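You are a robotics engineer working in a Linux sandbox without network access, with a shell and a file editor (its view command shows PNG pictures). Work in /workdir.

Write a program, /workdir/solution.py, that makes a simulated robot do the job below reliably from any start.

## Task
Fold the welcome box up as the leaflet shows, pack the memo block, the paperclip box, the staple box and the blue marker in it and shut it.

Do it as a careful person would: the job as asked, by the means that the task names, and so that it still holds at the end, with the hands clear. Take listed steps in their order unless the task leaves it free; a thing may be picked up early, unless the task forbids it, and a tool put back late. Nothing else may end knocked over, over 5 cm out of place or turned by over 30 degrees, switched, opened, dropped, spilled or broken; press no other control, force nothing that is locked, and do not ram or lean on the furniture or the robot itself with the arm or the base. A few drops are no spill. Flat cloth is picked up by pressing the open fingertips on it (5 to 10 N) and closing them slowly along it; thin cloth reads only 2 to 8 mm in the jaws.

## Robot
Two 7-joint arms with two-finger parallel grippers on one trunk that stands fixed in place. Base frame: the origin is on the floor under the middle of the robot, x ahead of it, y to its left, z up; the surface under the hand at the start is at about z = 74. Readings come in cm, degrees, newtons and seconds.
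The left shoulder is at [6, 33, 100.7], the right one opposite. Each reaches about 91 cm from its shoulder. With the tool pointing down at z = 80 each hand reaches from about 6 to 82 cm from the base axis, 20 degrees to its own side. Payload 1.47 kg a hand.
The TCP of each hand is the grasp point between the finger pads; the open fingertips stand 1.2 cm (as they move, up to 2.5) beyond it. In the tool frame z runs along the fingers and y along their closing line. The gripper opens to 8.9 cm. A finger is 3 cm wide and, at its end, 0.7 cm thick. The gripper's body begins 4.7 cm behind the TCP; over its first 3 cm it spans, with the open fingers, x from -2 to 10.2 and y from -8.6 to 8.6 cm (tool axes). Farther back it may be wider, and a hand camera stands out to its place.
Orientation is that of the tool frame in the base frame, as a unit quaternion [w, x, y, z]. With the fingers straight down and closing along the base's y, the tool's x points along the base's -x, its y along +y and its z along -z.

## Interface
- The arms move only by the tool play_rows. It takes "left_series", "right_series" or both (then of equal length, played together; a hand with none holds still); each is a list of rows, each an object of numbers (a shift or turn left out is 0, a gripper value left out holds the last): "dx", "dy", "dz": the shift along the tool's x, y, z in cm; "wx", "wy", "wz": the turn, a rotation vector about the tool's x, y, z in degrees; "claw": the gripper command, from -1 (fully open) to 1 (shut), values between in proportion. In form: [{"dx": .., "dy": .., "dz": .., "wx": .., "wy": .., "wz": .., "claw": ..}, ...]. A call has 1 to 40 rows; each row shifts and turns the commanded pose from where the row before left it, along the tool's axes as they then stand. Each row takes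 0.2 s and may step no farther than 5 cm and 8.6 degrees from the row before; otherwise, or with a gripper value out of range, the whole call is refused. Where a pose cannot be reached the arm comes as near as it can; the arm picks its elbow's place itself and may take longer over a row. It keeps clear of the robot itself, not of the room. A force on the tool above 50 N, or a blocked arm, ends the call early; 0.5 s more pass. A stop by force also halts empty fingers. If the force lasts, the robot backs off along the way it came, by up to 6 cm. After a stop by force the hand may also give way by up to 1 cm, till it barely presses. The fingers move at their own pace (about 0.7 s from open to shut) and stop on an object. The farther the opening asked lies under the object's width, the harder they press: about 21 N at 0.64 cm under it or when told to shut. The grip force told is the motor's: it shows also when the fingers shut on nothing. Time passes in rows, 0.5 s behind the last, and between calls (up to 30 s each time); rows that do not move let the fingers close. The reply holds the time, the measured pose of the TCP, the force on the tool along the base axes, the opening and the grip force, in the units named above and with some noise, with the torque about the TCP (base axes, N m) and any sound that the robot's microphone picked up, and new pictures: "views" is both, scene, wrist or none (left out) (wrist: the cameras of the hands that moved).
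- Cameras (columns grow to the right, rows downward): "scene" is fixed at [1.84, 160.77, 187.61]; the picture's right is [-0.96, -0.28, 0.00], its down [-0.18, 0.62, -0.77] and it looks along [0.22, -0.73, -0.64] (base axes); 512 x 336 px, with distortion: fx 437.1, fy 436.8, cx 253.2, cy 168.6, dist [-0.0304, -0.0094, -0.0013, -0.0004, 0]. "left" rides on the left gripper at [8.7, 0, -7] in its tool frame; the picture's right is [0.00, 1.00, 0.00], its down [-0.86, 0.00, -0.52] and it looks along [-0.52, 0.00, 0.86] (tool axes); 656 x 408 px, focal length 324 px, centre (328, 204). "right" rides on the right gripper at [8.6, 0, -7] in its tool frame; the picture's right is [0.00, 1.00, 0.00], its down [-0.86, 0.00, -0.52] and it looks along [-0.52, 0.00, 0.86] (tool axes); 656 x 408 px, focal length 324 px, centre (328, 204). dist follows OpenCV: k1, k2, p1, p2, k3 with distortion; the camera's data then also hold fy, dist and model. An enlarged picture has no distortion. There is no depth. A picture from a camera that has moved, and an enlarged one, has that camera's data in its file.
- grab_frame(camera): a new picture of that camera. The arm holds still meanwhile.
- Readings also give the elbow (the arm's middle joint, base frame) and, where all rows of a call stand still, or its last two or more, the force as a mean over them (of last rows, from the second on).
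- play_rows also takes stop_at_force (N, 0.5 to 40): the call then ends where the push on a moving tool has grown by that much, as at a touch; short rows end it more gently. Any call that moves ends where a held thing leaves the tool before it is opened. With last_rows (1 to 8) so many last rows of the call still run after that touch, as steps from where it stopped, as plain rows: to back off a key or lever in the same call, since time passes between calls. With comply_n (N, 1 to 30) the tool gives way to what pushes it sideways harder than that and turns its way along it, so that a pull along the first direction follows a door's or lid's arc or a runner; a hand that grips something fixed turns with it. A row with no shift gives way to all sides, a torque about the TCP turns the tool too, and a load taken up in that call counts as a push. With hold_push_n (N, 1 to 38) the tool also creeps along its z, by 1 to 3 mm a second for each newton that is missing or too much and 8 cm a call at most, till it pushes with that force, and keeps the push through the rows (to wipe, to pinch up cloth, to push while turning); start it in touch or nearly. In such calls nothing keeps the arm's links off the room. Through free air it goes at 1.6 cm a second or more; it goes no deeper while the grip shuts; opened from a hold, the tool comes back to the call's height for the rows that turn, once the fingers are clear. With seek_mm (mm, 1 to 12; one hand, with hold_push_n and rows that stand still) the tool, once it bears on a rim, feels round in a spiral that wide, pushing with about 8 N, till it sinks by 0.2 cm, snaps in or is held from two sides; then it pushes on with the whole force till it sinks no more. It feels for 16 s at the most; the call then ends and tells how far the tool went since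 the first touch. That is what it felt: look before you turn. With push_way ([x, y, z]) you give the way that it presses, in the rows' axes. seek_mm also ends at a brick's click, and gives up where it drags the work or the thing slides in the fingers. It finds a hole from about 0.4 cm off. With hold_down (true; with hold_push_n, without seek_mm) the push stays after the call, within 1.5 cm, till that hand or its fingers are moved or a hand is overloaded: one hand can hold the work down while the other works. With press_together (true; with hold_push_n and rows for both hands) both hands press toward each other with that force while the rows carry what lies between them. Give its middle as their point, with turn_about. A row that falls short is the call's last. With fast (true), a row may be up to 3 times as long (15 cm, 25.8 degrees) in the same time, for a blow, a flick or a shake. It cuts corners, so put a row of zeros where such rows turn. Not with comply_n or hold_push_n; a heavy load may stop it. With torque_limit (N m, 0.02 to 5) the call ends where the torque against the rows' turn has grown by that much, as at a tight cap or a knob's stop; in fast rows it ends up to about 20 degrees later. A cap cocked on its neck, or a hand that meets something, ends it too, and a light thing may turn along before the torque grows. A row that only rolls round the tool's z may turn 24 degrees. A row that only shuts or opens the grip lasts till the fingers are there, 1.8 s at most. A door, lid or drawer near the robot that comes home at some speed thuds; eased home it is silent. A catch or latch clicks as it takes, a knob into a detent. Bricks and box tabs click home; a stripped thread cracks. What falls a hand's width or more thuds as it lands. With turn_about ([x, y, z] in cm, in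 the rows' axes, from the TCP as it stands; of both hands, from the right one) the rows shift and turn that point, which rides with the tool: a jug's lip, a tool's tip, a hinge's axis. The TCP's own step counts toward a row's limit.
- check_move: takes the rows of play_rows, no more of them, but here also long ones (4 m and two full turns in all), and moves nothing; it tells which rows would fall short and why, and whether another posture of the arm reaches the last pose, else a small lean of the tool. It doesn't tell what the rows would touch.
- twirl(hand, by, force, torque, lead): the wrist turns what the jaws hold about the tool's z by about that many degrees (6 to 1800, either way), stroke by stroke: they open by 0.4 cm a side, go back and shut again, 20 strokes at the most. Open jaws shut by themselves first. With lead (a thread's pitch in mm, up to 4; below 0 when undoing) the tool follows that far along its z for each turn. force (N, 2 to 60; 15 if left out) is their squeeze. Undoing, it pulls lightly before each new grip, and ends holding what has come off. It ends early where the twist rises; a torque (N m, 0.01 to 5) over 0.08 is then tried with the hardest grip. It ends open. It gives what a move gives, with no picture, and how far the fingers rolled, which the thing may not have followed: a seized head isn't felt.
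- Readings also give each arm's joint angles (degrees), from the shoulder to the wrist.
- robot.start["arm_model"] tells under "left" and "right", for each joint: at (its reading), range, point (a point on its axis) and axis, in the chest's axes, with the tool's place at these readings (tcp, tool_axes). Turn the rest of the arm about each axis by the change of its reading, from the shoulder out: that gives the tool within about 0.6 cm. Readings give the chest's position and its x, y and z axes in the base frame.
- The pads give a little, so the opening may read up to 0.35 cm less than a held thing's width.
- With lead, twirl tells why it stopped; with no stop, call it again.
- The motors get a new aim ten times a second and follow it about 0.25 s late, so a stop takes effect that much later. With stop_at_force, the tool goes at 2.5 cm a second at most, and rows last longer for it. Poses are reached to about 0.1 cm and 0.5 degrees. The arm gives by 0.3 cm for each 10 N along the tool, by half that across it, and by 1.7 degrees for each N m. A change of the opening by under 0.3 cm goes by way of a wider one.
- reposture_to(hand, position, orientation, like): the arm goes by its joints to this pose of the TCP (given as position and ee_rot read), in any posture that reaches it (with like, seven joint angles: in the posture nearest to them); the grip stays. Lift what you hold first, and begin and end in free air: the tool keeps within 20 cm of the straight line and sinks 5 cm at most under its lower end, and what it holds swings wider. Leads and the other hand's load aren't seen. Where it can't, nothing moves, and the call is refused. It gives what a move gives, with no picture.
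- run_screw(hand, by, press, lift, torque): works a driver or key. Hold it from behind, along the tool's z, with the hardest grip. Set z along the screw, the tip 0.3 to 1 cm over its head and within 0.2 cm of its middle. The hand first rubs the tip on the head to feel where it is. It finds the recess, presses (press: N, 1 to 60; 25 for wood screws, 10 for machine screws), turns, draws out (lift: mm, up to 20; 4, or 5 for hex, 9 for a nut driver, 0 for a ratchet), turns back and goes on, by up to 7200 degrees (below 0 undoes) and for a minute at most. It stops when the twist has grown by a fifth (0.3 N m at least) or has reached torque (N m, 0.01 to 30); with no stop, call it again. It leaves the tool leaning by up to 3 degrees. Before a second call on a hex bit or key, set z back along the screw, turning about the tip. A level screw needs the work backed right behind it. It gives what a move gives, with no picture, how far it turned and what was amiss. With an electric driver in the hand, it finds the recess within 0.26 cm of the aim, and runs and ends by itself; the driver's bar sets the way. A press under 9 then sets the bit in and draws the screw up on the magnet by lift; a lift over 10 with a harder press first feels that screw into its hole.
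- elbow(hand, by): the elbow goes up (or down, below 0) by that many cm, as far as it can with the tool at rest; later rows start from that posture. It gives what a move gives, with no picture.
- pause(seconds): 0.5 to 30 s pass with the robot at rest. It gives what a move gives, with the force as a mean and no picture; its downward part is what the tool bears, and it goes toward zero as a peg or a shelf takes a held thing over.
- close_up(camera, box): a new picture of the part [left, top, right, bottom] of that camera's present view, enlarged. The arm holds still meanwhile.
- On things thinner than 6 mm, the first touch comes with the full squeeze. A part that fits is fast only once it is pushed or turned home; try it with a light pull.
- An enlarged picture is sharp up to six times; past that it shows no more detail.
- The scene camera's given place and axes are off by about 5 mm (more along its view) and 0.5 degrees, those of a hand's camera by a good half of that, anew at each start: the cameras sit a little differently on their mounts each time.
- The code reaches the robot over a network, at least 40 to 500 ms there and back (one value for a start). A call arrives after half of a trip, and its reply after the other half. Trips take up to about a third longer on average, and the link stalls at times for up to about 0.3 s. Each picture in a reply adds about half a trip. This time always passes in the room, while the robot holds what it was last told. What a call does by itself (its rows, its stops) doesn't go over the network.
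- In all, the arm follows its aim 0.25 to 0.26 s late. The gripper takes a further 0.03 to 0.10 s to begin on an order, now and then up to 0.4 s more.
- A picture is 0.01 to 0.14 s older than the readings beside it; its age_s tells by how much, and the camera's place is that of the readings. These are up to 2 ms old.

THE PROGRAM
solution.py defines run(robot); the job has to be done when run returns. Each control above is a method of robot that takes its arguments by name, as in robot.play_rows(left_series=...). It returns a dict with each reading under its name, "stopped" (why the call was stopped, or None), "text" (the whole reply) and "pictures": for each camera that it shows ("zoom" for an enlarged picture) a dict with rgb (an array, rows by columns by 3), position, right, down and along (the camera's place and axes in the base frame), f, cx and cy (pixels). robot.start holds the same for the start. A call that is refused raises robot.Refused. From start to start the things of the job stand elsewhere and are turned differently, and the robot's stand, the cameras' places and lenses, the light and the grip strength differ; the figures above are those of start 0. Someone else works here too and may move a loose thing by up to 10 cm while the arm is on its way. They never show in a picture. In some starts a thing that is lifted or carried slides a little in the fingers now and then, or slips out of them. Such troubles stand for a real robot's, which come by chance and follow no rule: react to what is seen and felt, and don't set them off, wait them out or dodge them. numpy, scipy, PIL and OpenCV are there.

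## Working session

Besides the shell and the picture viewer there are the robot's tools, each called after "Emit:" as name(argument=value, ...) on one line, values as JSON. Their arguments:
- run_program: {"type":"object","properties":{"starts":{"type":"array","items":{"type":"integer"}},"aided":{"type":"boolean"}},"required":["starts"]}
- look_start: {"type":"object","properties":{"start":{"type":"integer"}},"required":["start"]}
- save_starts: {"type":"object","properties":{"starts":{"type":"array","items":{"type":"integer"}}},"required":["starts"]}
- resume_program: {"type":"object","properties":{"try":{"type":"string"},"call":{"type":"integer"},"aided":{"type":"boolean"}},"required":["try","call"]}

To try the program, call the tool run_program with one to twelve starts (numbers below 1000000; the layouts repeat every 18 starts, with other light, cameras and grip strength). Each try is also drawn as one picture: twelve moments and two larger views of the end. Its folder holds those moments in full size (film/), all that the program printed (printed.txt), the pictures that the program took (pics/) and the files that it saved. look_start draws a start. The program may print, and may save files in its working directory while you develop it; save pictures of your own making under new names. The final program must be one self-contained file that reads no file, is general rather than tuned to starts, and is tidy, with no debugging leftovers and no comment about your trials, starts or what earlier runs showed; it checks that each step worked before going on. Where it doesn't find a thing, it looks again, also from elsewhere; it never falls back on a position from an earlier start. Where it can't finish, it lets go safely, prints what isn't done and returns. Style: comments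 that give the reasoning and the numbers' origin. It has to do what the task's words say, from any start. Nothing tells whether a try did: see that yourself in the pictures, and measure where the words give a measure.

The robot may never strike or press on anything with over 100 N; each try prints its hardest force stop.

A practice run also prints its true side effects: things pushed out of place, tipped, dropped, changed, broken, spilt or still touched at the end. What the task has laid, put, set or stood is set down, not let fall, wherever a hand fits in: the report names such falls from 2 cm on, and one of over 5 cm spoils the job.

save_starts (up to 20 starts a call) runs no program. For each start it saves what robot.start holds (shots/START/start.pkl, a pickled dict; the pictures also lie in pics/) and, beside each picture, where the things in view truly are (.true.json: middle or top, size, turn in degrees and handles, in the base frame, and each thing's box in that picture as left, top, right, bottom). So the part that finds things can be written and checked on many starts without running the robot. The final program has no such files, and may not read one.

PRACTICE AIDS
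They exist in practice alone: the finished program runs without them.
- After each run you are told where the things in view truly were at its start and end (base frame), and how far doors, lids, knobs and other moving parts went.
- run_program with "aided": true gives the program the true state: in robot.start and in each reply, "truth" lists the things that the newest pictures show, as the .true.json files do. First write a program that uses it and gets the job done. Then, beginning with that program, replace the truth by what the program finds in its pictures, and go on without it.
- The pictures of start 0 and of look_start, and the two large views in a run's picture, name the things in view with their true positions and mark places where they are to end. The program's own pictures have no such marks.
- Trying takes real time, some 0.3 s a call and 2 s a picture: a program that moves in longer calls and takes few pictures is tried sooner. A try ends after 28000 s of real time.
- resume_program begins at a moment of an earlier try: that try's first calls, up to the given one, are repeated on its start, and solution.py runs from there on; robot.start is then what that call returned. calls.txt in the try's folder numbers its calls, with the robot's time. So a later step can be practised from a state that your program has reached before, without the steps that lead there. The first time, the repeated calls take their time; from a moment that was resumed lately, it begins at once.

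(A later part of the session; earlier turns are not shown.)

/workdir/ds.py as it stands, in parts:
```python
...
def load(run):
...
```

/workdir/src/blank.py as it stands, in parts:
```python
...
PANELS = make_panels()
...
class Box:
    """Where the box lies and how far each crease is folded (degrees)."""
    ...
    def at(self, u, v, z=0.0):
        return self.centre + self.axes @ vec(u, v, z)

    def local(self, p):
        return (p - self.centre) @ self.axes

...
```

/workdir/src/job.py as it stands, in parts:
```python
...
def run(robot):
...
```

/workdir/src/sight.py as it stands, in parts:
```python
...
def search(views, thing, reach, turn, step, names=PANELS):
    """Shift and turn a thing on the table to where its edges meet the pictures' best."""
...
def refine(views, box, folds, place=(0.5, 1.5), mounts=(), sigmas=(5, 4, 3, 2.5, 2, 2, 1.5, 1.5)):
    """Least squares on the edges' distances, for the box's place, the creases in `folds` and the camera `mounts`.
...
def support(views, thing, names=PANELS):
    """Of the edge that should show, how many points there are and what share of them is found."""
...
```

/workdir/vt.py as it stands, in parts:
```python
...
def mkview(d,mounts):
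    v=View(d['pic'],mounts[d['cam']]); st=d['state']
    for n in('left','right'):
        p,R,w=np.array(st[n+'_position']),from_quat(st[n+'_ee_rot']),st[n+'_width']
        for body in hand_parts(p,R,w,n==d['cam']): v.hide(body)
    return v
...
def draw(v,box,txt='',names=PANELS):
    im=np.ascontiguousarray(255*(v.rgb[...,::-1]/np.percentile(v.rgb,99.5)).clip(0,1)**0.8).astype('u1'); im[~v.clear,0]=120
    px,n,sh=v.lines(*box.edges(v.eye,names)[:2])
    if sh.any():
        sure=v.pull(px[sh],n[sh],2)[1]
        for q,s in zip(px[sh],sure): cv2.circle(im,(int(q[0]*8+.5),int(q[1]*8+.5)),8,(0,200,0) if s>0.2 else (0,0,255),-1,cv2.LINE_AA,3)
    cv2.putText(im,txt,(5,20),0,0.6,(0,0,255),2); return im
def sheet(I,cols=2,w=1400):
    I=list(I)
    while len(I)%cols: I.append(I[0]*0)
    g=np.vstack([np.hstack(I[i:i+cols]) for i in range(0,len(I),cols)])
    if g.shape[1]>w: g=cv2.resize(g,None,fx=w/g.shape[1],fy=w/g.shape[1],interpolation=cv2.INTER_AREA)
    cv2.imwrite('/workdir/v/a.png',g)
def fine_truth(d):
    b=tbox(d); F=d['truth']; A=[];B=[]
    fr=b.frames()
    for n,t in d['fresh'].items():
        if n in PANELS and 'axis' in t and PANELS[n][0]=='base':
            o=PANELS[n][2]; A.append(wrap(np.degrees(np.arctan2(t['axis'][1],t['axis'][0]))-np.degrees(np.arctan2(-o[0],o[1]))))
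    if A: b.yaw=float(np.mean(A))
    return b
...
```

```bash
cd /workdir; cat ds.py vt.py vt2.py vt3.py dry.py; ls runs | tail -30; ls ds
```

```text
# dataset from aided logs
import pickle,numpy as np,glob,os
exec(open('/workdir/src/motion.py').read()+open('/workdir/src/blank.py').read())
TN={'left side':'near side','right side':'far side','lid flap':'flap','left lid wing':'near wing','right lid wing':'far wing','left front ear':'near front ear','left back ear':'near back ear','right front ear':'far front ear','right back ear':'far back ear'}
def load(run):
    f='/workdir/ds/'+os.path.basename(run)+'.pkl'
    if os.path.exists(f): return pickle.load(open(f,'rb'))
    log=pickle.load(open(run+'/log.pkl','rb')); T={}; out=[]; state={}
    for e in log:
        r=e['r']; state.update({k:v for k,v in r.items() if k.startswith(('left_','right_'))})
        if not r.get('pictures'): continue
        F={}
        for t in r.get('truth') or []:
            n=t['name'].replace('welcome box ',''); n=TN.get(n,n); F[n]=t
        T.update(F)
        for k,p in r['pictures'].items():
            if k!='scene': out.append(dict(n=e['n'],tag=e['tag'],cam=k,pic=p,fresh=F,truth=dict(T),state=dict(state)))
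    os.makedirs('/workdir/ds',exist_ok=True); pickle.dump(out,open(f,'wb')); return out
def tbox(d):
    T=d['truth']; t=T['welcome box']; b=Box((*t['centre'][:2],74),t['yaw'])
    for n,t in T.items():
        if n in PANELS and 'now' in t: b.angle[n]=t['now']
    return b
from ds import *
exec(open('/workdir/src/sight.py').read())
np.set_printoptions(suppress=True,precision=2,linewidth=200)
M=pickle.load(open('/workdir/shots/0/start.pkl','rb'))
LK={n:Linkage(M['arm_model'][n],np.array(M['chest position']),np.array(M['chest axes'])) for n in('left','right')}
def mkview(d,mounts):
    v=View(d['pic'],mounts[d['cam']]); st=d['state']
    for n in('left','right'):
        p,R,w=np.array(st[n+'_position']),from_quat(st[n+'_ee_rot']),st[n+'_width']
        for body in hand_parts(p,R,w,n==d['cam']): v.hide(body)
    return v
def hand_parts(p,R,w,own):
    half,tip=w/2,tip_reach(w); parts=[]
    for s in(-1,1):
        parts.append([(x,s*y,z) for x in(-1.75,1.75) for y,z in((half-0.3,tip),(half+1.0,tip),(half-0.3,tip-4.5),(half+2.0,tip-4.5))])
        parts.append([(x,s*y,z) for x in(-2.0,2.0) for y,z in((half,tip-4.5),(half+2.4,tip-4.5),(0.5,-8),(half/2+5,-7))])
    if not own: parts+= [[(x,y,z) for x in(-4,4) for y in(-4.5,4.5) for z in(-6,-WRIST-4)],[(x,y,z) for x in(4,11) for y in(-2.5,2.5) for z in(-5,-11)]]
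    return [p+np.array(b)@R.T for b in parts]
def draw(v,box,txt='',names=PANELS):
    im=np.ascontiguousarray(255*(v.rgb[...,::-1]/np.percentile(v.rgb,99.5)).clip(0,1)**0.8).astype('u1'); im[~v.clear,0]=120
    px,n,sh=v.lines(*box.edges(v.eye,names)[:2])
    if sh.any():
        sure=v.pull(px[sh],n[sh],2)[1]
        for q,s in zip(px[sh],sure): cv2.circle(im,(int(q[0]*8+.5),int(q[1]*8+.5)),8,(0,200,0) if s>0.2 else (0,0,255),-1,cv2.LINE_AA,3)
    cv2.putText(im,txt,(5,20),0,0.6,(0,0,255),2); return im
def sheet(I,cols=2,w=1400):
    I=list(I)
    while len(I)%cols: I.append(I[0]*0)
    g=np.vstack([np.hstack(I[i:i+cols]) for i in range(0,len(I),cols)])
    if g.shape[1]>w: g=cv2.resize(g,None,fx=w/g.shape[1],fy=w/g.shape[1],interpolation=cv2.INTER_AREA)
    cv2.imwrite('/workdir/v/a.png',g)
def fine_truth(d):
    b=tbox(d); F=d['truth']; A=[];B=[]
    fr=b.frames()
    for n,t in d['fresh'].items():
        if n in PANELS and 'axis' in t and PANELS[n][0]=='base':
            o=PANELS[n][2]; A.append(wrap(np.degrees(np.arctan2(t['axis'][1],t['axis'][0]))-np.degrees(np.arctan2(-o[0],o[1]))))
    if A: b.yaw=float(np.mean(A))
    return b
def calib(D):
    mounts={'left':np.zeros(6),'right':np.zeros(6)}
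    V=[mkview(d,mounts) for d in D[:6]]; box=tbox(D[0])
    refine(V,box,{},(2,5),list(mounts.values()),(8,6,5,4,3,3,2,2,1.5,1.5,1.5))
    return mounts,V,box
from vt import *
import sys,collections,multiprocessing as mp
TAGS=sys.argv[1].split(','); KEY=sys.argv[2] if len(sys.argv)>2 else 'pos'
def one(run):
    D=load(run); mounts,V,_=calib(D); rng=np.random.default_rng(1); out=[]
    for i,d in enumerate(D):
        tag=d['tag'].split(' 0.')[0].split(' 1.')[0]
        if tag not in TAGS: continue
        pair=[d]
        if D[i-1]['n']==d['n']-1 and D[i-1]['tag']==d['tag']: continue
        if i+1<len(D) and D[i+1]['n']==d['n']+1 and D[i+1]['tag']==d['tag']: pair.append(D[i+1])
        d=dict(pair[-1],fresh={**pair[0]['fresh'],**pair[-1]['fresh']})
        tb=fine_truth(d)
        if d['truth']['welcome box']['tilt']>0.5: continue
        box=Box(tb.centre+vec(*rng.uniform(-.6,.6,2),0),tb.yaw+rng.uniform(-1.5,1.5),tb.angle)
        folds={}; wide={}
        for n,a in tb.angle.items():
            if abs(a)>3: box.angle[n]=a+rng.normal()*2; folds[n]=3
        if 20<tb.angle['back wall']<60:
            folds['lid']=2; box.angle['lid']=-1; box.angle['back wall']=34
            if d['cam']=='left' or len(pair)>1: wide['back wall']=(20,50)
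        if tag=='via':
            if d['cam']=='right': continue
            for n,r in (('near wing',(-10,150)),('far wing',(-10,150)),('flap',(-10,130))): wide[n]=r; box.angle[n]=40; folds[n]=3
        if tag=='flap done': wide['flap']=(-10,130); box.angle['flap']=40; folds['flap']=3
        if tag=='ear done' or tag.endswith(' ear'):
            n=tag if tag!='ear done' else D[i-1]['tag']; wide[n]=(-60,120); folds[n]=5; box.angle[n]=30
        if tag=='done':
            n='near side' if d['cam']=='right' else 'far side'; wide={n:(0,120)}; box.angle[n]=50
            for m in borne_by(n)[1:]: wide[m]=(-60,20); folds[m]=5; box.angle[m]=-22
        if tag=='end': wide['lid']=(50,95); box.angle['lid']=70
        v=[mkview(x,mounts) for x in pair]
        sure=[n for n in PANELS if not any(n in borne_by(w) for w in wide)]
        search(v,box,1.6,4,0.4,sure)
        for n,r in wide.items(): search_fold(v,box,n,*r,[m for m in borne_by(n) if m==n or m not in wide])
        refine(v,box,folds)
        e=tb.local(box.centre)[:2]
        ea={n:box.angle[n]-tb.angle[n] for n in wide if n in d['fresh']}
        if 'back wall' in ea: ea['sum']=ea['back wall']+box.angle['lid']-tb.angle['lid']
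        out.append((tag+' '+pair[0]['cam'][0]+str(len(pair)),run[-7:],d['n'],e,box.yaw-tb.yaw,support(v,box),ea,[draw(x,box,f"{run[-4:]} {d['n']} {tag} {e}") for x in v]))
    return out
if __name__=='__main__':
    R=sum(mp.Pool(2).map(one,sorted(glob.glob('runs/052*'))),[]); G=collections.defaultdict(list)
    for r in R: G[r[0]].append(r)
    for t,g in G.items():
        E=np.array([[*r[3],r[4]] for r in g]); S=np.array([r[5] for r in g])
        print(f'{t:18s}{len(g):3d} med',np.median(E,0),'max',abs(E).max(0),'n',int(S[:,0].min()),'sup',round(S[:,1].min(),2),round(np.median(S[:,1]),2),' '.join(f"{n}:{np.median(a):.1f}/{abs(a).max():.0f}" for n in [*PANELS,'sum'] for a in [np.array([r[6][n] for r in g if n in r[6]])] if len(a)))
    R.sort(key=lambda r:-np.linalg.norm(r[3]) if KEY=='pos' else -abs(r[6].get(KEY,0)))
    for r in R[:4]: print(r[:3],{k:round(x) for k,x in r[6].items()})
    sheet(sum([r[-1] for r in R[:6]],[])[:6])
from vt import *
import sys,collections,multiprocessing as mp
exec(open('/workdir/src/things.py').read())
def one(run):
    D=load(run); mounts,V,_=calib(D); out=[]
    for i,d in enumerate(D):
        it0=d['tag'] in('memo block','paperclip box','staple box','blue marker')
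        if not(d['tag'] in('survey','packed') or it0 or d['tag']=='via' and d['cam']=='right' and D[i+1]['tag']!='hold'): continue
        v=mkview(d,mounts); im=np.ascontiguousarray(v.rgb[...,::-1]).astype('u1')
        for it in packing_list():
            t=d['fresh'].get(it.name)
            ok=it.find(v,vec(45,-5,74),45)
            tt=d['truth'].get(it.name)
            e=dy=None
            if ok:
                for q in v.project(it.edges(0)[0])[0]: cv2.circle(im,(int(q[0]+.5),int(q[1]+.5)),1,(0,255,255),-1)
                if tt:
                    dy=(it.yaw-tt['yaw'])%180-90; e=rot_z(tt['yaw']+90).T@(it.centre-vec(*tt['centre'][:2],74))
            hs=None
            if t:
                c=it.colour(v)>0.9; H=cv2.cvtColor(v.rgb/255,cv2.COLOR_RGB2HSV); q=v.project(vec(*t['centre']))[0]
                yy,xx=np.mgrid[:408,:656]; c&=np.hypot(xx-q[0],yy-q[1])<(6*v.f/np.linalg.norm(v.eye-t['centre']))
                if c.any(): hs=(np.median(wrap(H[c][:,0]-it.hue)),np.median(H[c][:,1]))
            out.append(dict(run=run[-4:],n=d['n'],kind='own' if d['tag']==it.name else 'other' if it0 else d['tag'],name=it.name,vis=bool(t),ok=ok,score=it.score,e=e,dy=dy,im=im,hs=hs))
    return out
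if __name__=='__main__':
    R=sum(mp.Pool(2).map(one,sorted(glob.glob('runs/052*'))),[]); pickle.dump(R,open('ds/items.pkl','wb'))
    for name in [i.name for i in packing_list()]:
      hs=np.array([r['hs'] for r in R if r['name']==name and r['hs']]); print(name,'hue',np.percentile(hs[:,0],(0,50,100)),'sat',np.percentile(hs[:,1],(0,50,100)),'unseen max',max(r['score'] for r in R if r['name']==name and not r['vis']))
      for kind in('survey','via','own','packed'):
        g=[r for r in R if r['name']==name and r['kind']==kind and r['vis']]; E=np.array([[*r['e'][:2],r['dy']] for r in g if r['e'] is not None])
        print(f'  {kind:7s}',len(g),sum(r['ok'] for r in g),'score',np.percentile([r['score'] for r in g],(0,20,50)),'med',np.median(E,0),'max',abs(E).max(0))
    B=sorted([r for r in R if r['e'] is not None],key=lambda r:-np.linalg.norm(r['e']))[:6]; print([(r['run'],r['n'],r['name'],round(r['score'],2)) for r in B]); sheet([r['im'] for r in B])
import sys,re,numpy as np,cv2
from fake import *
import items as IT
from multiprocessing import Pool
G={}; exec(open('solution.py').read().replace("_out=open('out.txt','w')","_out=open('/dev/null','w')"),G)
Box,Job,Hands,Failed,vec=[G[k] for k in('Box','Job','Hands','Failed','vec')]
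def one(i):
    r=Fake(i%18); T=IT.truth(i%18); b=T['welcome box']; msgs=[]
    rng=np.random.default_rng(i); jit=(i>=18)*rng.uniform(-1,1,3)*[3,4,5]
    def P(*a):
        if 'check' in str(a[0]) or 'refused' in str(a[0]): msgs.append((r.phase,*a))
        if 'ease' in str(a[0]) and a[1]: r.stat.setdefault(r.phase,{})['ease']=(-a[1],round(a[2],1),0)
        if 'place' in str(a[0]): r.stat.setdefault(r.phase,{}).setdefault('pl',(0,[]))[1].append(a[1].round().astype(int).tolist())
    G['P']=P
    class J(Job):
        def __init__(s):
            Hands.__init__(s,r); s.box=Box((b['centre'][0]+jit[0],b['centre'][1]+jit[1],74),b['yaw']+jit[2]); s.home=Box(s.box.centre,s.box.yaw); s.spot=None
        def see(s,arm,tag=''):
            if tag in('done','ear done'): s.box.angle[s.now]=88
        def fold_side(s,name,*a): s.now=r.phase=name; super().fold_side(name,*a)
        def fold_ear(s,name,*a): s.now=r.phase=name; super().fold_ear(name,*a)
    j=J(); L,R,box=j.left,j.right,j.box; r.truth=T
    def watch(n,q):
        p,Rm,P_,A=ARM[n].fk(q); u,v,z=j.home.local(np.vstack([G['hull']((p,Rm,r.w[n])),P_[4]])).T
        m=(z<27)&(abs(v)<21)
        return dict(q4=(q[3],n[0]),leaf=((15.5+.73*z-u)[m].min(initial=99),n[0]))
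    r.watch=watch
    def ph(n): r.phase=n
    if TR:
        orig=r.reply
        def rep(*a,**k):
            o=orig(*a,**k)
            if r.phase in TR: print(r.n,sys._getframe(1).f_code.co_name[:6],[f.f_code.co_name for f in (sys._getframe(2),sys._getframe(3),sys._getframe(4))],*[f"{n[0]} {j.home.local(o[n+'_position']).round()} {r.q[n].round()}" for n in ARM])
            return o
        r.reply=rep
    err=''
    try:
        j.begin(); j.fold_side('near side',R,L); j.fold_side('far side',L,R)
        ph('back'); j.fold_ears('back',L,R); ph('front'); j.fold_ears('front',R,L)
        ph('raise front'); j.raise_front(); ph('roll'); j.roll_front(); j.latch_front()
        for n in('front wall','wall top','inner wall'): box.angle[n]=90
        ph('raise back'); j.raise_back(); box.angle['back wall']=35
        for n in('far wing','near wing'): ph(n); j.fold_wing(n); box.angle[n]=98
        ph('flap'); j.fold_flap(); box.angle['flap']=75
        ph('pack'); j.leave(L); j.leave(R)
        for n in G['ITEMS']: j.pack(n)
        ph('shut'); j.shut()
    except Failed as e: err=f'FAILED in {r.phase}: {e}'
    o=[]
    TH=lambda p:dict(big=12 if p!='raise back' else 10.4,small=5,own=12.5,lim=-1,q4=35,err=-.3,sw=-60,leaf=0,ease=0)
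    for p,d in r.stat.items():
        bad=[f"{k}={v[0]:.1f}{'/'.join(map(str,v[1:-1]))}@{v[-1]+1}" for k,v in d.items() if k!='pl' and v[0]<TH(p)[k]]
        if bad or V and 'pl' in d: o.append(f"{p}: {' '.join(bad)}"+(f" {d['pl'][1]}" if 'pl' in d else ''))
    return f"{i} {j.home.centre[:2].round()} {j.home.yaw:.0f} t={r.t:.0f} {err} | "+' | '.join(o)+''.join('\n      '+' '.join(map(str,m))[:170].replace('np.float64','') for m in msgs[-2:] if err or V)
import os; TR=os.environ.get('TR'); V='-v' in sys.argv
if __name__=='__main__':
    L=[k for a in sys.argv[1:] if a!='-v' for k in (range(*map(int,a.split(':'))) if ':' in a else [int(a)])]
    with Pool(2) as p:
        for o in p.imap(one,L): print(o,flush=True)
037_start0
038_start6
039_start6
040_start6
041_start6
042_start6
043_start6
044_start6
045_start6
046_start6
047_start6
048_start6
049_start0
049_start13
049_start15
049_start17
049_start3
049_start8
050_start8
051_start15
052_start0
052_start11
052_start12
052_start15
052_start16
052_start17
052_start3
052_start7
052_start8
052_start9
052_start0.pkl
052_start11.pkl
052_start12.pkl
052_start15.pkl
052_start16.pkl
052_start17.pkl
052_start3.pkl
052_start7.pkl
052_start8.pkl
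052_start9.pkl
items.pkl
```

```bash
cd /workdir; cat > vt4.py <<'E'
from vt import *
import time,multiprocessing as mp
def one(run):
    D=load(run); mounts={'left':np.zeros(6),'right':np.zeros(6)}; V=[mkview(d,mounts) for d in D[:2]]; tb=fine_truth(D[0]); out=[]
    box=Box((46,14,74),0); t=time.time()
    search(V,box,24,40,1.2); e1=(*tb.local(box.centre)[:2],box.yaw-tb.yaw); t=time.time()-t
    search(V,box,1.6,4,0.4); refine(V,box,{},(2,5))
    print(run[-7:],np.round(e1,1),tb.local(box.centre)[:2],round(box.yaw-tb.yaw,1),np.round(support(V,box),2),round(t,1),[np.round(support([v],box),2) for v in V])
    S=[]
    for du,dv,dy in((1,0,0),(0,1,0),(0,0,4),(3,0,0),(0,3,0),(0,5,0),(5,5,0),(0,0.5,0)):
        S.append(support(V,Box(box.at(du,dv),box.yaw+dy))[1])
    print('    moved',np.round(S,2))
    return [draw(v,box,run[-4:]) for v in V]
if __name__=='__main__':
    R=mp.Pool(2).map(one,sorted(glob.glob('runs/052*'))); sheet(R[0]+R[4]+R[8])
E
export OMP_NUM_THREADS=1; time python3 vt4.py; nproc; free -g | head -2
```

```text
1
               total        used        free      shared  buff/cache   available
Mem:               3           0           2           0           1           3
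real	0m23.245s
user	0m36.147s
sys	0m3.261s
```

View /workdir/v/a.png

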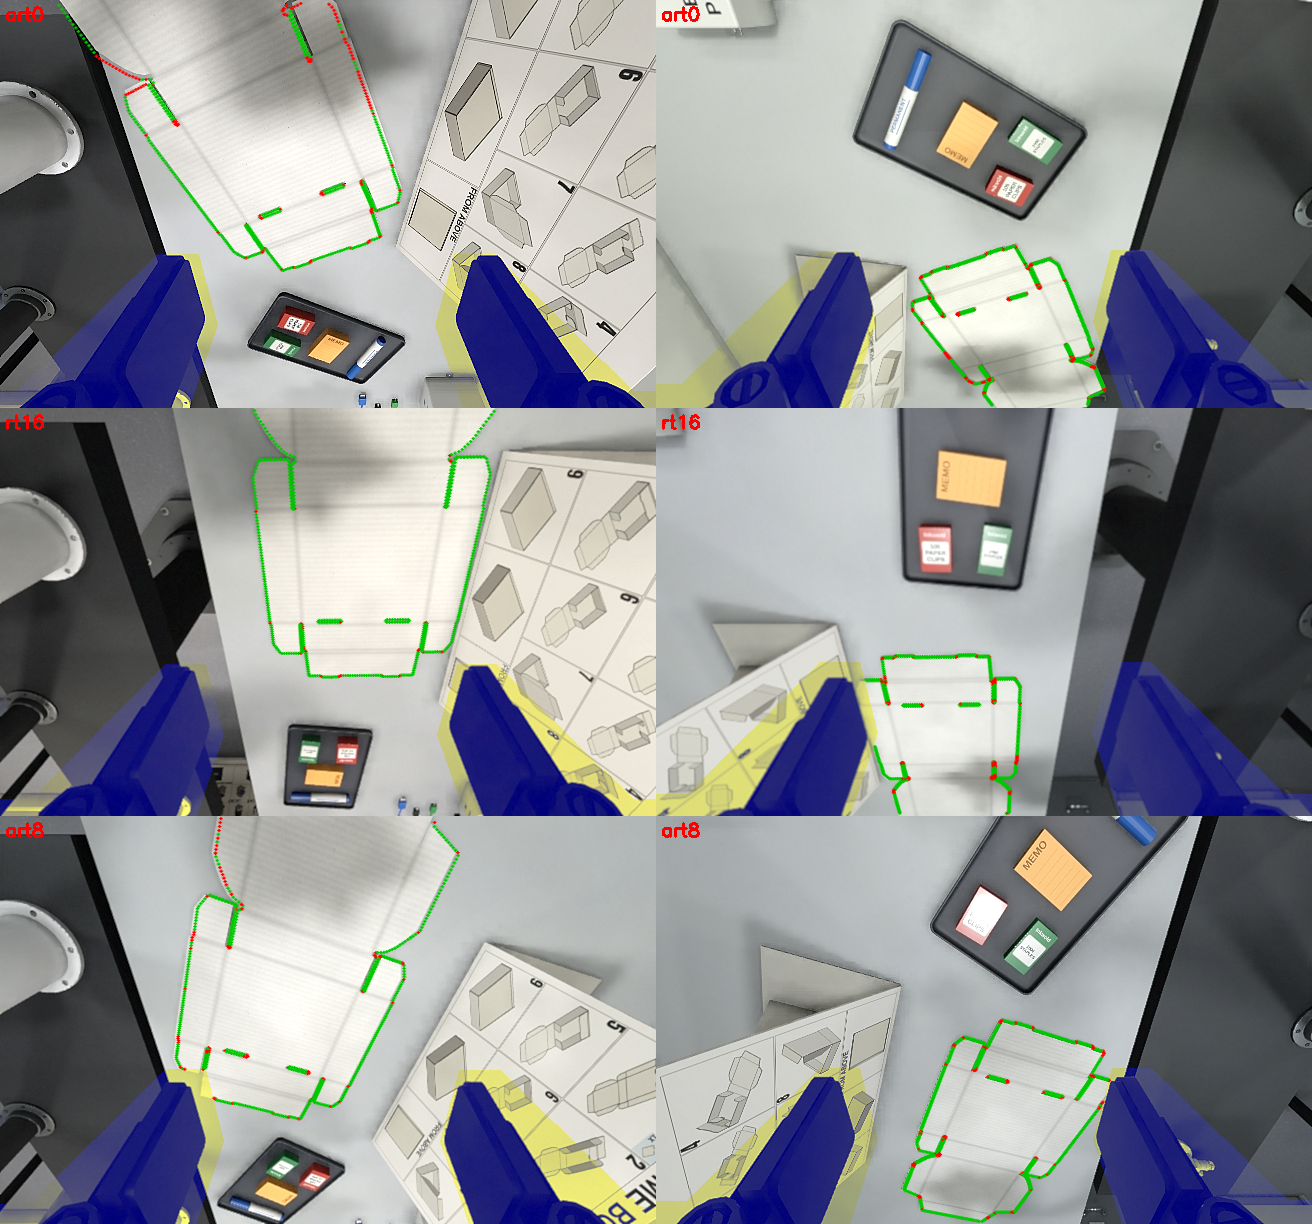

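```bash
cd /workdir; export OMP_NUM_THREADS=1; time python3 -u vt4.py; grep -n "moved\|Someone\|someone" runs/052_start*/printed.txt | head; for d in runs/052_start*; do python3 - <<E
import sys; sys.path.insert(0,'/workdir')
from ds import *
D=load('$d')
first={}
for d in D:
    for n,t in d['fresh'].items():
        if n in('memo block','paperclip box','staple box','blue marker') or 'tray' in n or 'leaflet' in n or (n=='welcome box' and d['n']<30):
            c=np.array(t['centre'][:2])
            if n in first and np.linalg.norm(first[n]-c)>1 and d['tag']!='packed' and t['centre'][1]<0: print('$d'[-7:],d['n'],d['tag'],n,first[n],c)
            first[n]=c
E
done 2>&1 | head -30
```

```text
start12 [-0.5 -0.4 -0.5] [-0.16 -0.19] 0.1 [1334.      0.92] 3.5 [array([582.  ,   0.94]), array([752.  ,   0.91])]
    moved [0.41 0.71 0.51 0.23 0.44 0.49 0.4  0.88]
_start0 [-0.6 -0.1  1. ] [-0.06 -0.28] 0.4 [1314.      0.82] 4.7 [array([529.  ,   0.78]), array([785.  ,   0.84])]
    moved [0.34 0.62 0.46 0.19 0.46 0.53 0.35 0.82]
start15 [ 0.1 -0.6 -1.1] [-0.11 -0.06] 0.4 [1264.      0.92] 3.1 [array([556.  ,   0.92]), array([708.  ,   0.91])]
    moved [0.36 0.75 0.47 0.22 0.47 0.5  0.41 0.87]
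start11 [-0.8 -0.   1.4] [-0.27 -0.08] 0.1 [1447.      0.92] 3.3 [array([585.  ,   0.92]), array([862.  ,   0.92])]
    moved [0.38 0.71 0.51 0.2  0.47 0.51 0.38 0.86]
start16 [-0.2  0.5 -0.6] [-0.03  0.27] 0.4 [1187.      0.88] 3.3 [array([541.  ,   0.95]), array([646.  ,   0.83])]
    moved [0.43 0.67 0.45 0.18 0.44 0.5  0.3  0.84]
_start3 [-0.2 -0.8 -1.3] [ 0.15 -0.48] -0.1 [1533.      0.95] 3.8 [array([775.  ,   0.95]), array([758.  ,   0.94])]
    moved [0.44 0.64 0.51 0.26 0.42 0.49 0.33 0.88]
start17 [ 0.3  0.2 -0.5] [0.09 0.68] 0.3 [1221.      0.92] 3.1 [array([534.  ,   0.96]), array([687.  ,   0.88])]
    moved [0.44 0.67 0.52 0.24 0.48 0.56 0.37 0.87]
_start7 [ 0.7  0.5 -0.3] [0.32 0.24] 0.4 [1608.      0.94] 3.7 [array([751.  ,   0.94]), array([857.  ,   0.95])]
    moved [0.44 0.7  0.5  0.24 0.45 0.51 0.34 0.85]
_start8 [ 0.6 -0.1 -0.1] [ 0.12 -0.32] 0.2 [1399.      0.86] 4.2 [array([554.  ,   0.86]), array([845.  ,   0.87])]
    moved [0.58 0.75 0.47 0.17 0.46 0.5  0.27 0.84]
_start9 [-0.2  0.2 -0.1] [ 0.12 -0.31] -0.4 [1499.      0.92] 3.0 [array([739.  ,   0.94]), array([760. ,   0.9])]
    moved [0.38 0.63 0.51 0.21 0.42 0.49 0.32 0.85]
real	0m24.157s
user	0m38.631s
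sys	0m3.582s
```

```bash
cd /workdir; ls runs/052_start7 runs/052_start7/pics | head -30; cat runs/052_start7/printed.txt | head; python3 - <<E
from ds import *
for run in sorted(glob.glob('runs/052*')):
    D=load(run)
    print(run[-7:],[ (d['n'],d['fresh']['welcome box']['centre'][:2]) for d in D[:8] if 'welcome box' in d['fresh']][::7], sorted(set(sum([list(d['fresh']) for d in D[:2]],[]))-set(PANELS)))
E
cat runs/052_start15/out.txt | cut -c1-170 | head -120
```

```text
runs/052_start7:
calls.txt
film
film.png
log.pkl
out.txt
pics
printed.txt
solution.py

runs/052_start7/pics:
000_left.json
000_left.png
000_right.json
000_right.png
000_scene.json
000_scene.png
007_left.json
007_left.png
008_right.json
008_right.png
015_right.json
015_right.png
022_right.json
022_right.png
029_left.json
029_left.png
036_left.json
036_left.png
043_left.json
FAILED the right arm was stopped 417
_start0 [(5, [38.1, 29.9]), (44, [38.2, 29.9])] ['blue marker', 'blue marker cap', 'blue plug', 'inside', 'leaflet', 'memo block', 'paperclip box', 'staple box', 'stationery tray', 'welcome box']
start11 [(5, [40.8, 19.8]), (44, [40.8, 19.8])] ['blue marker', 'blue marker cap', 'inside', 'memo block', 'paperclip box', 'staple box', 'stationery tray', 'welcome box']
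start12 [(5, [48.9, 20.3]), (44, [48.9, 20.3])] ['blue marker', 'blue marker cap', 'inside', 'memo block', 'paperclip box', 'staple box', 'stationery tray', 'welcome box']
start15 [(5, [56.7, 21.8]), (44, [56.7, 21.8])] ['blue marker', 'blue marker cap', 'inside', 'memo block', 'paperclip box', 'staple box', 'stationery tray', 'welcome box']
start16 [(5, [51.0, 27.9]), (44, [51.0, 27.9])] ['blue marker', 'blue marker cap', 'inside', 'memo block', 'paperclip box', 'staple box', 'stationery tray', 'welcome box']
start17 [(5, [48.1, 29.4]), (44, [48.2, 29.4])] ['blue marker', 'blue marker cap', 'inside', 'leaflet', 'memo block', 'paperclip box', 'staple box', 'stationery tray', 'welcome box']
_start3 [(5, [40.0, 8.8]), (43, [40.0, 8.8])] ['blue marker', 'blue marker cap', 'inside', 'memo block', 'paperclip box', 'staple box', 'stationery tray', 'welcome box']
_start7 [(5, [49.1, 7.3]), (44, [49.1, 7.3])] ['blue marker', 'inside', 'memo block', 'paperclip box', 'staple box', 'stationery tray', 'welcome box']
_start8 [(5, [38.3, 21.5])] ['blue marker', 'blue marker cap', 'inside', 'memo block', 'paperclip box', 'staple box', 'stationery tray', 'welcome box']
_start9 [(5, [39.0, 11.4]), (43, [39.0, 11.4])] ['blue marker', 'blue marker cap', 'inside', 'memo block', 'paperclip box', 'staple box', 'stationery tray', 'welcome box']
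5 survey  box[56.7, 21.8, 74.1],1.0,0 l [-10.81  16.89  36.  ] F[ 1. -0.  0.]
6 survey  box[56.7, 21.8, 74.1],1.0,0 r [-14.44 -39.2   36.03] F[-1. -1. -0.]
12 calib  box[56.7, 21.8, 74.1],1.0,0 r [ -3.66 -17.79  23.99] F[0. 0. 0.]
17 calib  box[56.7, 21.8, 74.1],1.0,0 r [ -7.38 -13.65  21.86] F[1. 0. 0.]
23 calib  box[56.7, 21.8, 74.1],1.0,0 l [-0.09 15.   23.89] F[-1. -0.  0.]
28 calib  box[56.7, 21.8, 74.1],1.0,0 l [ 1.94  4.97 22.12] F[ 1.  0. -0.]
34 hold  box[56.7, 21.8, 74.1],1.0,0 l [ 1.13  5.59 10.88] F[ 0. -1.  0.]
44 near side  box[56.7, 21.8, 74.1],1.0,0 r [-17.22  -3.58   9.98] F[ 0. -0. -0.]
  held 147.03334971363284 [-9.57 -1.82  6.41]
   ! 55 stopped in row 3 (right hand): the held thing left the tool; the commanded pose is now the measured one
57 done NS=88 NBE=-17 NFE=-16 box[56.9, 21.8, 74.1],2.0,0 r [-13.18  -3.23  13.22] F[-0. -1. -1.]
  place [-4.5   2.    0.    1.47  1.88 -5.4 ]
   ! 58 stopped in row 3 (left hand): the held thing left the tool; the commanded pose is now the measured one
65 pinch NS=88 NFE=-16 NBE=-17 box[56.2, 21.8, 74.1],1.0,0 r [-8.97 -2.19 11.2 ] F[ 0. -1.  1.]
  meant [52.33 23.64 74.  ] 2.0
70 carried NS=88 NFE=-16 NBE=-17 box[53.0, 23.7, 74.1],3.0,0 r [-9.74 -2.19  4.52] F[ 0. -0. -0.]
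74 hold NS=88 NFE=-16 NBE=-17 box[53.0, 23.7, 74.1],3.0,0 r [-1.04 -5.36 11.04] F[-0.  1.  0.]
83 far side NS=88 NFE=-16 NBE=-17 box[53.1, 23.8, 74.1],3.0,0 l [17.04  3.57 10.03] F[-1.  0. -0.]
  held 144.63038221817428 [8.38 0.85 8.43]
   ! 93 stopped in row 3 (left hand): the held thing left the tool; the commanded pose is now the measured one
95 done NS=88 NFE=-16 FS=90 FFE=-24 FBE=-24 NBE=-17 box[53.0, 23.8, 74.1],4.0,0 l [13.15  3.31 13.21] F[ 0. -1. -1.]
  place [ 0.   0.   0.   0.   0.  -9.2]
   ! 96 stopped in row 3 (right hand): the held thing left the tool; the commanded pose is now the measured one
100 hold FS=90 NS=88 FBE=-24 FFE=-24 NFE=-16 BW=1 NBE=-17 box[52.9, 23.7, 74.1],3.0,0 r [ 0.09 -2.24 10.85] F[-1.  0. -0.]
  ease 0 0.0
110 far back ear FS=90 NS=88 FBE=-24 BW=1 NFE=-16 FFE=-24 NBE=-16 box[53.0, 23.8, 74.1],3.0,0 l [15.   14.72 11.96] F[1. 1. 1.]
117 ear done FBE=91 FS=89 NS=88 BW=1 NFE=-16 FFE=-24 NBE=-16 box[53.0, 23.8, 74.1],3.0,0 l [ 7.23  7.   11.28] F[-0. -0. -0.]
  ease 0 0.0
122 near back ear FS=89 NS=88 NBE=-16 FBE=91 BW=1 NFE=-16 FFE=-24 box[53.0, 23.8, 74.1],3.0,0 l [-14.95  14.72  11.75] F[ 1. -0.  0.]
129 ear done NBE=91 NS=89 FS=89 FBE=91 BW=1 NFE=-16 FFE=-24 box[53.1, 23.8, 74.1],3.0,0 l [-7.53  7.08 11.3 ] F[-0. -0. -0.]
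  place [  0.     2.   -10.     0.    33.5   -2.36]
   ! 130 stopped in row 3 (right hand): the held thing left the tool; the commanded pose is now the measured one
137 pinch FS=89 FBE=91 FFE=-24 NBE=91 NS=89 box[53.0, 23.8, 74.1],3.0,0 l [ 9.88  2.03 11.04] F[-0.  1.  0.]
  meant [53.  25.8 74. ] -7.0
142 carried FS=90 FBE=91 FFE=-24 NBE=91 NS=88 box[53.1, 25.9, 74.1],-7.0,0 l [9.66 2.13 4.68] F[-0. -0. -0.]
146 hold FBE=91 NBE=91 FS=90 NS=88 FFE=-24 NFE=-16 box[53.1, 25.9, 74.1],-7.0,0 l [ 0.09  2.36 10.96] F[1. 0. 0.]
  ease 0 0.0
155 far front ear FBE=91 NBE=91 FS=90 NS=88 FFE=-24 NFE=-16 box[53.1, 25.9, 74.1],-7.0,0 r [ 15.   -14.76  11.89] F[1. 0. 2.]
162 ear done FFE=91 FBE=91 NBE=91 FS=91 NS=88 NFE=-16 box[53.1, 25.9, 74.1],-7.0,0 r [ 7.37 -7.05 11.27] F[-0. -0.  1.]
  ease 0 0.0
167 near front ear FBE=91 NBE=91 FS=91 NS=88 NFE=-16 FFE=91 box[53.1, 25.9, 74.1],-7.0,0 r [-15.25 -14.7   11.83] F[-1. -0.  0.]
174 ear done NFE=89 FBE=91 NBE=91 FS=91 NS=82 FFE=91 box[53.2, 25.9, 74.1],-7.0,0 r [-7.63 -7.09 11.07] F[ 0. -1. -0.]
182 front FBE=91 NBE=91 FS=91 NS=82 FFE=91 NFE=89 box[53.2, 25.9, 74.1],-7.0,0 r [  0.13 -22.11  10.41] F[0. 0. 0.]
191 front free IW=1 FBE=91 NBE=91 FS=91 NS=82 WT=1 FFE=91 FW=49 NFE=89 box[53.2, 25.9, 74.1],-7.0,0 r [  0.12 -20.89  10.61] F[ 1. -0.  0.]
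199 upright IW=3 WT=3 FW=86 FBE=91 NBE=91 FFE=91 NFE=89 FS=91 NS=82 box[53.2, 25.9, 74.1],-7.0,0 r [  0.07 -13.5    8.23] F[ 0. -1.  0.]
201 over WT=25 IW=13 FW=91 FFE=99 NFE=93 FBE=91 NBE=91 FS=90 NS=82 box[53.2, 25.9, 74.1],-7.0,0 r [  0.03 -10.22   7.52] F[-0. -3.  2.]
203 over WT=74 IW=13 FW=91 FFE=98 NFE=98 NBE=91 FBE=91 NS=86 FS=90 box[53.2, 25.9, 74.1],-7.0,0 r [-0.04 -8.23  6.64] F[-1. -2.  5.]
205 rolled WT=98 IW=45 FW=89 FFE=91 NFE=91 NBE=91 FBE=91 NS=91 FS=90 box[53.2, 25.8, 74.1],-7.0,0 r [-0.03 -8.05  5.03] F[-1. -1.  8.]
209 latched 0.96 False IW=110 FW=90 WT=70 NFE=90 FFE=90 NBE=91 FBE=91 NS=90 FS=90 box[53.2, 25.8, 74.1],-7.0,0 r [-0.16 -8.84  2.94] F[-3.  2.  2.]
   * 212 .0014], [0.0, 1.0, 0.0007], [-0.0014, -0.0007, 1.0]] heard: click, click
213 pressed True WT=94 FW=91 IW=86 FFE=91 NFE=91 NBE=91 FBE=91 NS=90 FS=90 box[53.2, 25.8, 74.1],-7.0,0 r [ 0.28 -8.66  7.73] F[ -8. -11.  27.]
217 pinched 0.91 FW=90 IW=87 WT=93 NFE=90 FFE=90 NBE=91 FBE=91 NS=90 FS=90 box[53.2, 25.7, 74.1],-7.0,0 r [-0.33 -8.8   2.99] F[-0.  1.  0.]
   ! 218 stopped in row 3 (left hand): the held thing left the tool; the commanded pose is now the measured one
  place [  0.    -2.    15.     0.   248.27  -2.97]
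221 carried FW=90 IW=87 WT=93 NFE=90 FFE=90 NS=90 FS=90 NBE=91 FBE=91 box[53.0, 23.7, 74.2],8.0,0 r [-0.23 -8.88  3.  ] F[1. 0. 0.]
228 tilted FW=90 IW=87 WT=93 NFE=90 FFE=90 NS=90 FS=90 NBE=91 lid=-1 box[53.1, 23.4, 75.9],8.0,11 l [-0.19 40.47 11.74] F[0. 1. 1.]
242 hold flap=10 NBE=91 FBE=91 WT=92 NS=90 FS=90 lid=7 IW=88 BW=6 FW=90 box[53.2, 23.2, 74.9],8.0,5 r [-0.24  1.45 10.96] F[-1.  0. -0.]
249 held flap=6 NS=90 FS=90 IW=88 NBE=91 FBE=91 BW=12 WT=91 lid=10 FFE=90 FW=90 box[53.3, 23.7, 74.1],8.0,0 l [-0.19 33.64  9.59] F[ 1.  0. -0.] r [-0.08  1.43  2.61] F[-
253 pulled 32 0.41 flap=1 NS=90 FS=90 IW=88 BW=35 NBE=91 FBE=91 WT=91 FW=90 FFE=90 lid=9 box[53.3, 23.7, 74.1],8.0,0 l [-0.06 28.46 18.02] F[-1. -4. -5.] r [-0.06  1.46  
257 pulled 60 0.15 flap=2 BW=64 NS=90 FS=90 IW=88 NBE=91 FBE=91 WT=91 FW=90 lid=9 box[53.3, 23.8, 74.1],7.0,0 l [-0.41 17.65 25.01] F[-4. -2. -6.] r [-0.07  1.36  2.6 ] F
261 pulled 88 0.19 flap=2 BW=90 NS=90 IW=88 NBE=91 FS=90 FBE=91 WT=91 FW=90 lid=10 box[53.5, 23.8, 74.1],7.0,0 l [-0.27  5.1  26.15] F[-9.  3. -7.] r [-0.17  1.43  2.6 ] 
268 back up NS=90 BW=37 IW=88 NBE=91 FS=90 FBE=91 WT=91 FW=90 lid=-1 FFE=90 box[53.6, 23.8, 74.1],7.0,0 l [ 0.01 26.72 28.  ] F[-0.  0. -1.] r [-0.2   1.39  2.55] F[ 1.  
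  place [  0.    -8.    15.     0.   280.73  -1.83]
   ! 269 stopped in row 3 (right hand): the held thing left the tool; the commanded pose is now the measured one
273 pinch NS=90 NFE=90 WT=90 NBE=91 IW=89 FW=89 BW=36 FFE=90 FS=90 FBE=91 box[53.2, 23.3, 74.1],6.0,0 r [-9.04 -1.88 10.96] F[-1. -1. -0.]
  meant [54.57 15.86 74.  ] 22.0
278 carried NS=90 NFE=90 NBE=91 IW=89 WT=90 FW=89 BW=36 FFE=90 FS=90 FBE=91 box[54.8, 16.1, 74.1],23.0,0 r [-9.62 -1.89  4.56] F[ 0.  0. -0.]
282 hold WT=90 FS=90 IW=89 NS=90 FBE=91 NBE=91 FW=89 BW=36 FFE=90 lid=-1 box[54.8, 16.1, 74.1],23.0,0 r [ 0.16  1.28 11.15] F[ 1. -0. -2.]
294 far wing NS=90 BW=36 FS=90 NBE=91 IW=89 FBE=91 WT=90 FW=90 NFE=90 lid=-1 box[54.9, 16.2, 74.1],23.0,0 l [16.9  33.21 16.92] F[ 1. -0.  0.] r [-0.16  1.52  2.56] F[-2.
304 let go NS=90 BW=35 IW=89 FS=90 NBE=91 FBE=91 WT=90 FW=90 fwing=69 FFE=90 box[54.9, 16.3, 74.1],23.0,0 l [11.35 26.68 19.77] F[ 1. -0. -1.] r [-0.16  1.41  2.54] F[-2.
309 swept 1.14 fwing=160 NS=90 BW=36 FS=90 IW=89 NBE=91 FBE=91 WT=90 FW=90 lid=-2 box[54.8, 16.3, 74.1],24.0,0 l [ 9.73 25.65 12.15] F[6. 1. 0.] r [-0.09  1.43  2.53] F[-
315 wing done NS=90 FS=90 IW=89 BW=33 NBE=91 FBE=91 WT=90 FW=90 FFE=90 fwing=95 box[54.8, 16.3, 74.1],24.0,0 l [16.43 30.77 14.74] F[ 1.  0. -0.] r [-0.04  1.42  2.51] F[
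  place [  0.     0.   -10.     0.    82.22 -12.43]
   ! 317 stopped in row 3 (right hand): the held thing left the tool; the commanded pose is now the measured one
321 pinch NS=90 NFE=90 WT=90 NBE=91 IW=89 FW=89 BW=33 FS=90 FBE=91 box[54.6, 16.0, 74.1],23.0,0 r [-9.28 -1.99 10.88] F[-1. -0. -0.]
  meant [54.8 16.3 74. ] 14.0
326 carried NS=90 NFE=90 NBE=91 IW=89 WT=90 FW=89 BW=33 FS=90 FBE=91 box[55.1, 16.5, 74.1],15.0,0 r [-9.65 -2.09  4.69] F[-0.  0. -0.]
330 hold WT=90 FS=90 IW=89 NS=90 FBE=91 NBE=91 BW=33 lid=-2 fwing=95 box[55.1, 16.5, 74.1],15.0,0 r [ 0.03  1.36 10.95] F[ 0. -1. -1.]
342 near wing NS=90 IW=89 FS=90 NBE=91 BW=33 FBE=91 WT=90 FFE=90 lid=-2 FW=90 box[55.2, 16.6, 74.1],15.0,0 l [-17.16  34.06  15.4 ] F[0. 0. 0.] r [-0.09  1.41  2.56] F[-3
352 let go NS=90 IW=89 FS=90 NBE=91 BW=32 FBE=91 WT=90 FW=90 nwing=69 NFE=90 box[55.3, 16.7, 74.1],15.0,0 l [-11.52  27.79  18.71] F[0. 0. 0.] r [-0.19  1.34  2.55] F[-3.
357 swept 1.03 nwing=161 NS=90 IW=89 NBE=91 FS=90 BW=33 FBE=91 WT=90 FW=90 lid=-3 box[55.5, 16.7, 74.1],14.0,0 l [-9.8  26.45 10.94] F[-6.  2.  0.] r [-0.24  1.41  2.56] 
363 wing done NS=90 IW=89 NBE=91 FS=90 BW=31 FBE=91 WT=90 FW=90 NFE=90 nwing=96 box[55.5, 16.7, 74.1],14.0,0 l [-16.33  31.63  13.33] F[-0. -0. -0.] r [-0.21  1.38  2.54]
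  place [ -3.    -4.    -5.     0.   112.92  -5.58]
   ! 365 stopped in row 3 (right hand): the held thing left the tool; the commanded pose is now the measured one
369 pinch NS=90 NFE=90 WT=90 IW=90 NBE=91 FW=89 BW=31 FS=90 FBE=91 box[55.0, 16.3, 74.1],13.0,0 r [-8.88 -2.25 10.97] F[ 1. -1.  0.]
  meant [53.56 12.09 74.  ] 9.0
374 carried NS=90 NFE=90 NBE=91 IW=90 WT=90 FW=89 BW=32 FS=90 FBE=91 box[54.0, 12.3, 74.1],10.0,0 r [-9.7  -1.95  4.77] F[ 0. -0. -0.]
378 hold WT=90 FW=89 IW=90 NS=90 FS=90 NBE=91 FBE=91 BW=32 fwing=95 lid=-2 box[54.0, 12.3, 74.1],10.0,0 r [ -0.16 -10.15  11.04] F[-0.  0. -0.]
389 flap WT=90 FW=90 IW=90 NS=90 FS=90 NBE=91 FBE=91 lid=-2 BW=32 box[54.0, 12.3, 74.1],10.0,0 l [-0.12 39.46 17.45] F[ 0. -0.  0.]
395 twisted 0.28 [0.01 0.03 0.17] flap=127 WT=90 FW=90 IW=90 lid=1 fwing=95 nwing=96 FS=90 NS=90 BW=30 FBE=91 NBE=91 box[54.0, 12.4, 74.1],10.0,0 l [-0.01 24.64 13.07] F[
402 flap done WT=90 FW=90 IW=90 flap=75 lid=-2 NS=90 FS=90 fwing=95 nwing=96 NBE=91 FBE=91 BW=31 box[54.0, 12.4, 74.1],10.0,0 l [-0.05 25.92 21.17] F[-0.  0.  1.] r [  0.
   ! 404 stopped in row 3 (right hand): the held thing left the tool; the commanded pose is now the measured one
411 memo block flap=75 fwing=95 lid=-2 nwing=96 WT=90 FW=89 box[54.0, 12.4, 74.1],10.0,0 r [  0.98 -36.28  11.02] F[-0. -0. -0.]
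  width 5.07
  set [-0.08 -1.6   2.94] [ 0.   -1.6   2.93] [ 0.5 -0.1 -0.5]
420 packed WT=90 IW=90 FW=89 NS=90 FS=90 NBE=91 FBE=91 BW=31 flap=75 lid=-2 nwing=96 fwing=95 box[54.0, 12.4, 74.1],10.0,0 r [-0.05 -1.61 12.88] F[-1. -1.  0.]
  at [-0.08 -1.61  1.2 ]
426 paperclip box WT=90 FW=89 flap=75 IW=90 fwing=95 lid=-2 nwing=96 NS=90 FS=90 box[54.0, 12.4, 74.1],10.0,0 r [ -1.07 -26.78  10.92] F[-0.  1.  0.]
  width 5.99
  set [-5.35 -1.88  2.61] [-5.3  -2.    2.77] [0.1 0.  1.4]
435 packed NS=90 WT=90 IW=90 FW=89 NBE=91 FS=90 BW=31 FBE=91 flap=75 nwing=96 lid=-2 fwing=95 box[54.0, 12.4, 74.1],10.0,0 r [-5.31 -1.92 12.54] F[-1. -0.  1.]
  at [-5.31 -1.91  1.3 ]
441 staple box flap=75 WT=90 FW=89 IW=90 fwing=95 lid=-2 nwing=96 NS=90 box[54.0, 12.4, 74.1],10.0,0 r [ -7.05 -31.73  10.96] F[ 1.  1. -0.]
  width 6.6
  set [ 5.09 -1.78  2.48] [ 5.1  -1.8   2.63] [-1.7  0.3  0.6]
450 packed FS=90 WT=90 IW=90 FW=89 FBE=91 NS=90 BW=31 NBE=91 flap=75 fwing=95 lid=-2 box[54.0, 12.4, 74.1],10.0,0 r [ 5.17 -1.88 12.29] F[-0. -1. -0.]
  at [ 5.16 -1.82  1.2 ]
456 blue marker flap=75 fwing=95 lid=-2 nwing=96 BW=31 WT=90 FW=89 box[54.0, 12.4, 74.1],10.0,0 r [  6.61 -43.07  11.25] F[ 1. -0.  1.]
  width 1.72
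  set [-0.    5.35  3.21] [0.   5.2  3.19] [ 0.5 -0.2  0.3]
465 packed NBE=91 FBE=91 BW=31 NS=90 FS=90 WT=90 lid=-2 IW=90 FW=89 box[54.0, 12.4, 74.1],10.0,0 r [-0.01  5.36 13.41] F[-0.  1.  1.]
  at [0.03 5.38 1.2 ]
  place [ 0.    0.    0.    0.    0.   -8.52]
472 hold WT=90 FW=89 IW=90 FS=90 NS=90 flap=75 FBE=91 NBE=91 BW=31 box[54.0, 12.4, 74.1],10.0,0 r [  0.21 -10.32  11.09] F[ 1. -0.  0.]
479 clamped WT=89 FW=90 IW=90 NS=90 FS=90 flap=75 NBE=91 FBE=91 BW=31 box[54.0, 12.4, 74.1],10.0,0 l [ 0.11 26.95 32.99] F[-0. -1. -0.] r [ -0.16 -10.37   6.81] F[-1. -1.
488 near WT=89 FW=90 IW=90 flap=75 lid=-2 fwing=95 nwing=96 NS=90 FS=90 BW=31 NBE=91 FBE=91 box[54.0, 12.4, 74.1],10.0,0 l [-0.12 30.9   8.31] F[ 1. -1. -0.] r [ -0.14 -1
492 (47, 17, 15.5) WT=89 FW=90 flap=75 lid=2 fwing=95 nwing=96 NS=90 FS=90 BW=59 NBE=91 FBE=91 box[54.0, 12.4, 74.1],10.0,0 l [ 0.16 22.22 18.62] F[0. 0. 0.] r [ -0.13 -1
496 (52, 12, 2.3) WT=89 FW=90 lid=2 BW=56 FBE=91 NBE=91 nwing=96 fwing=95 flap=75 NS=90 FS=90 box[54.0, 12.5, 74.1],10.0,0 l [-0.12 16.06  6.8 ] F[0. 1. 0.] r [ -0.15 -10
500 (88, 28, 2.3) WT=89 FW=90 IW=90 lid=12 BW=90 FBE=91 NBE=91 fwing=95 nwing=96 NS=90 FS=90 box[54.0, 12.5, 74.2],10.0,0 l [ 0.1  10.31  9.76] F[-0.  4.  0.] r [ -0.14 -
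504 (89, 42, 2.3) WT=89 FW=90 IW=90 lid=28 BW=91 FBE=94 NBE=94 nwing=96 NS=90 FS=90 box[54.0, 12.5, 74.1],10.0,0 l [0.11 9.37 9.58] F[1. 5. 1.] r [ -0.14 -10.52   6.7 ] F
```

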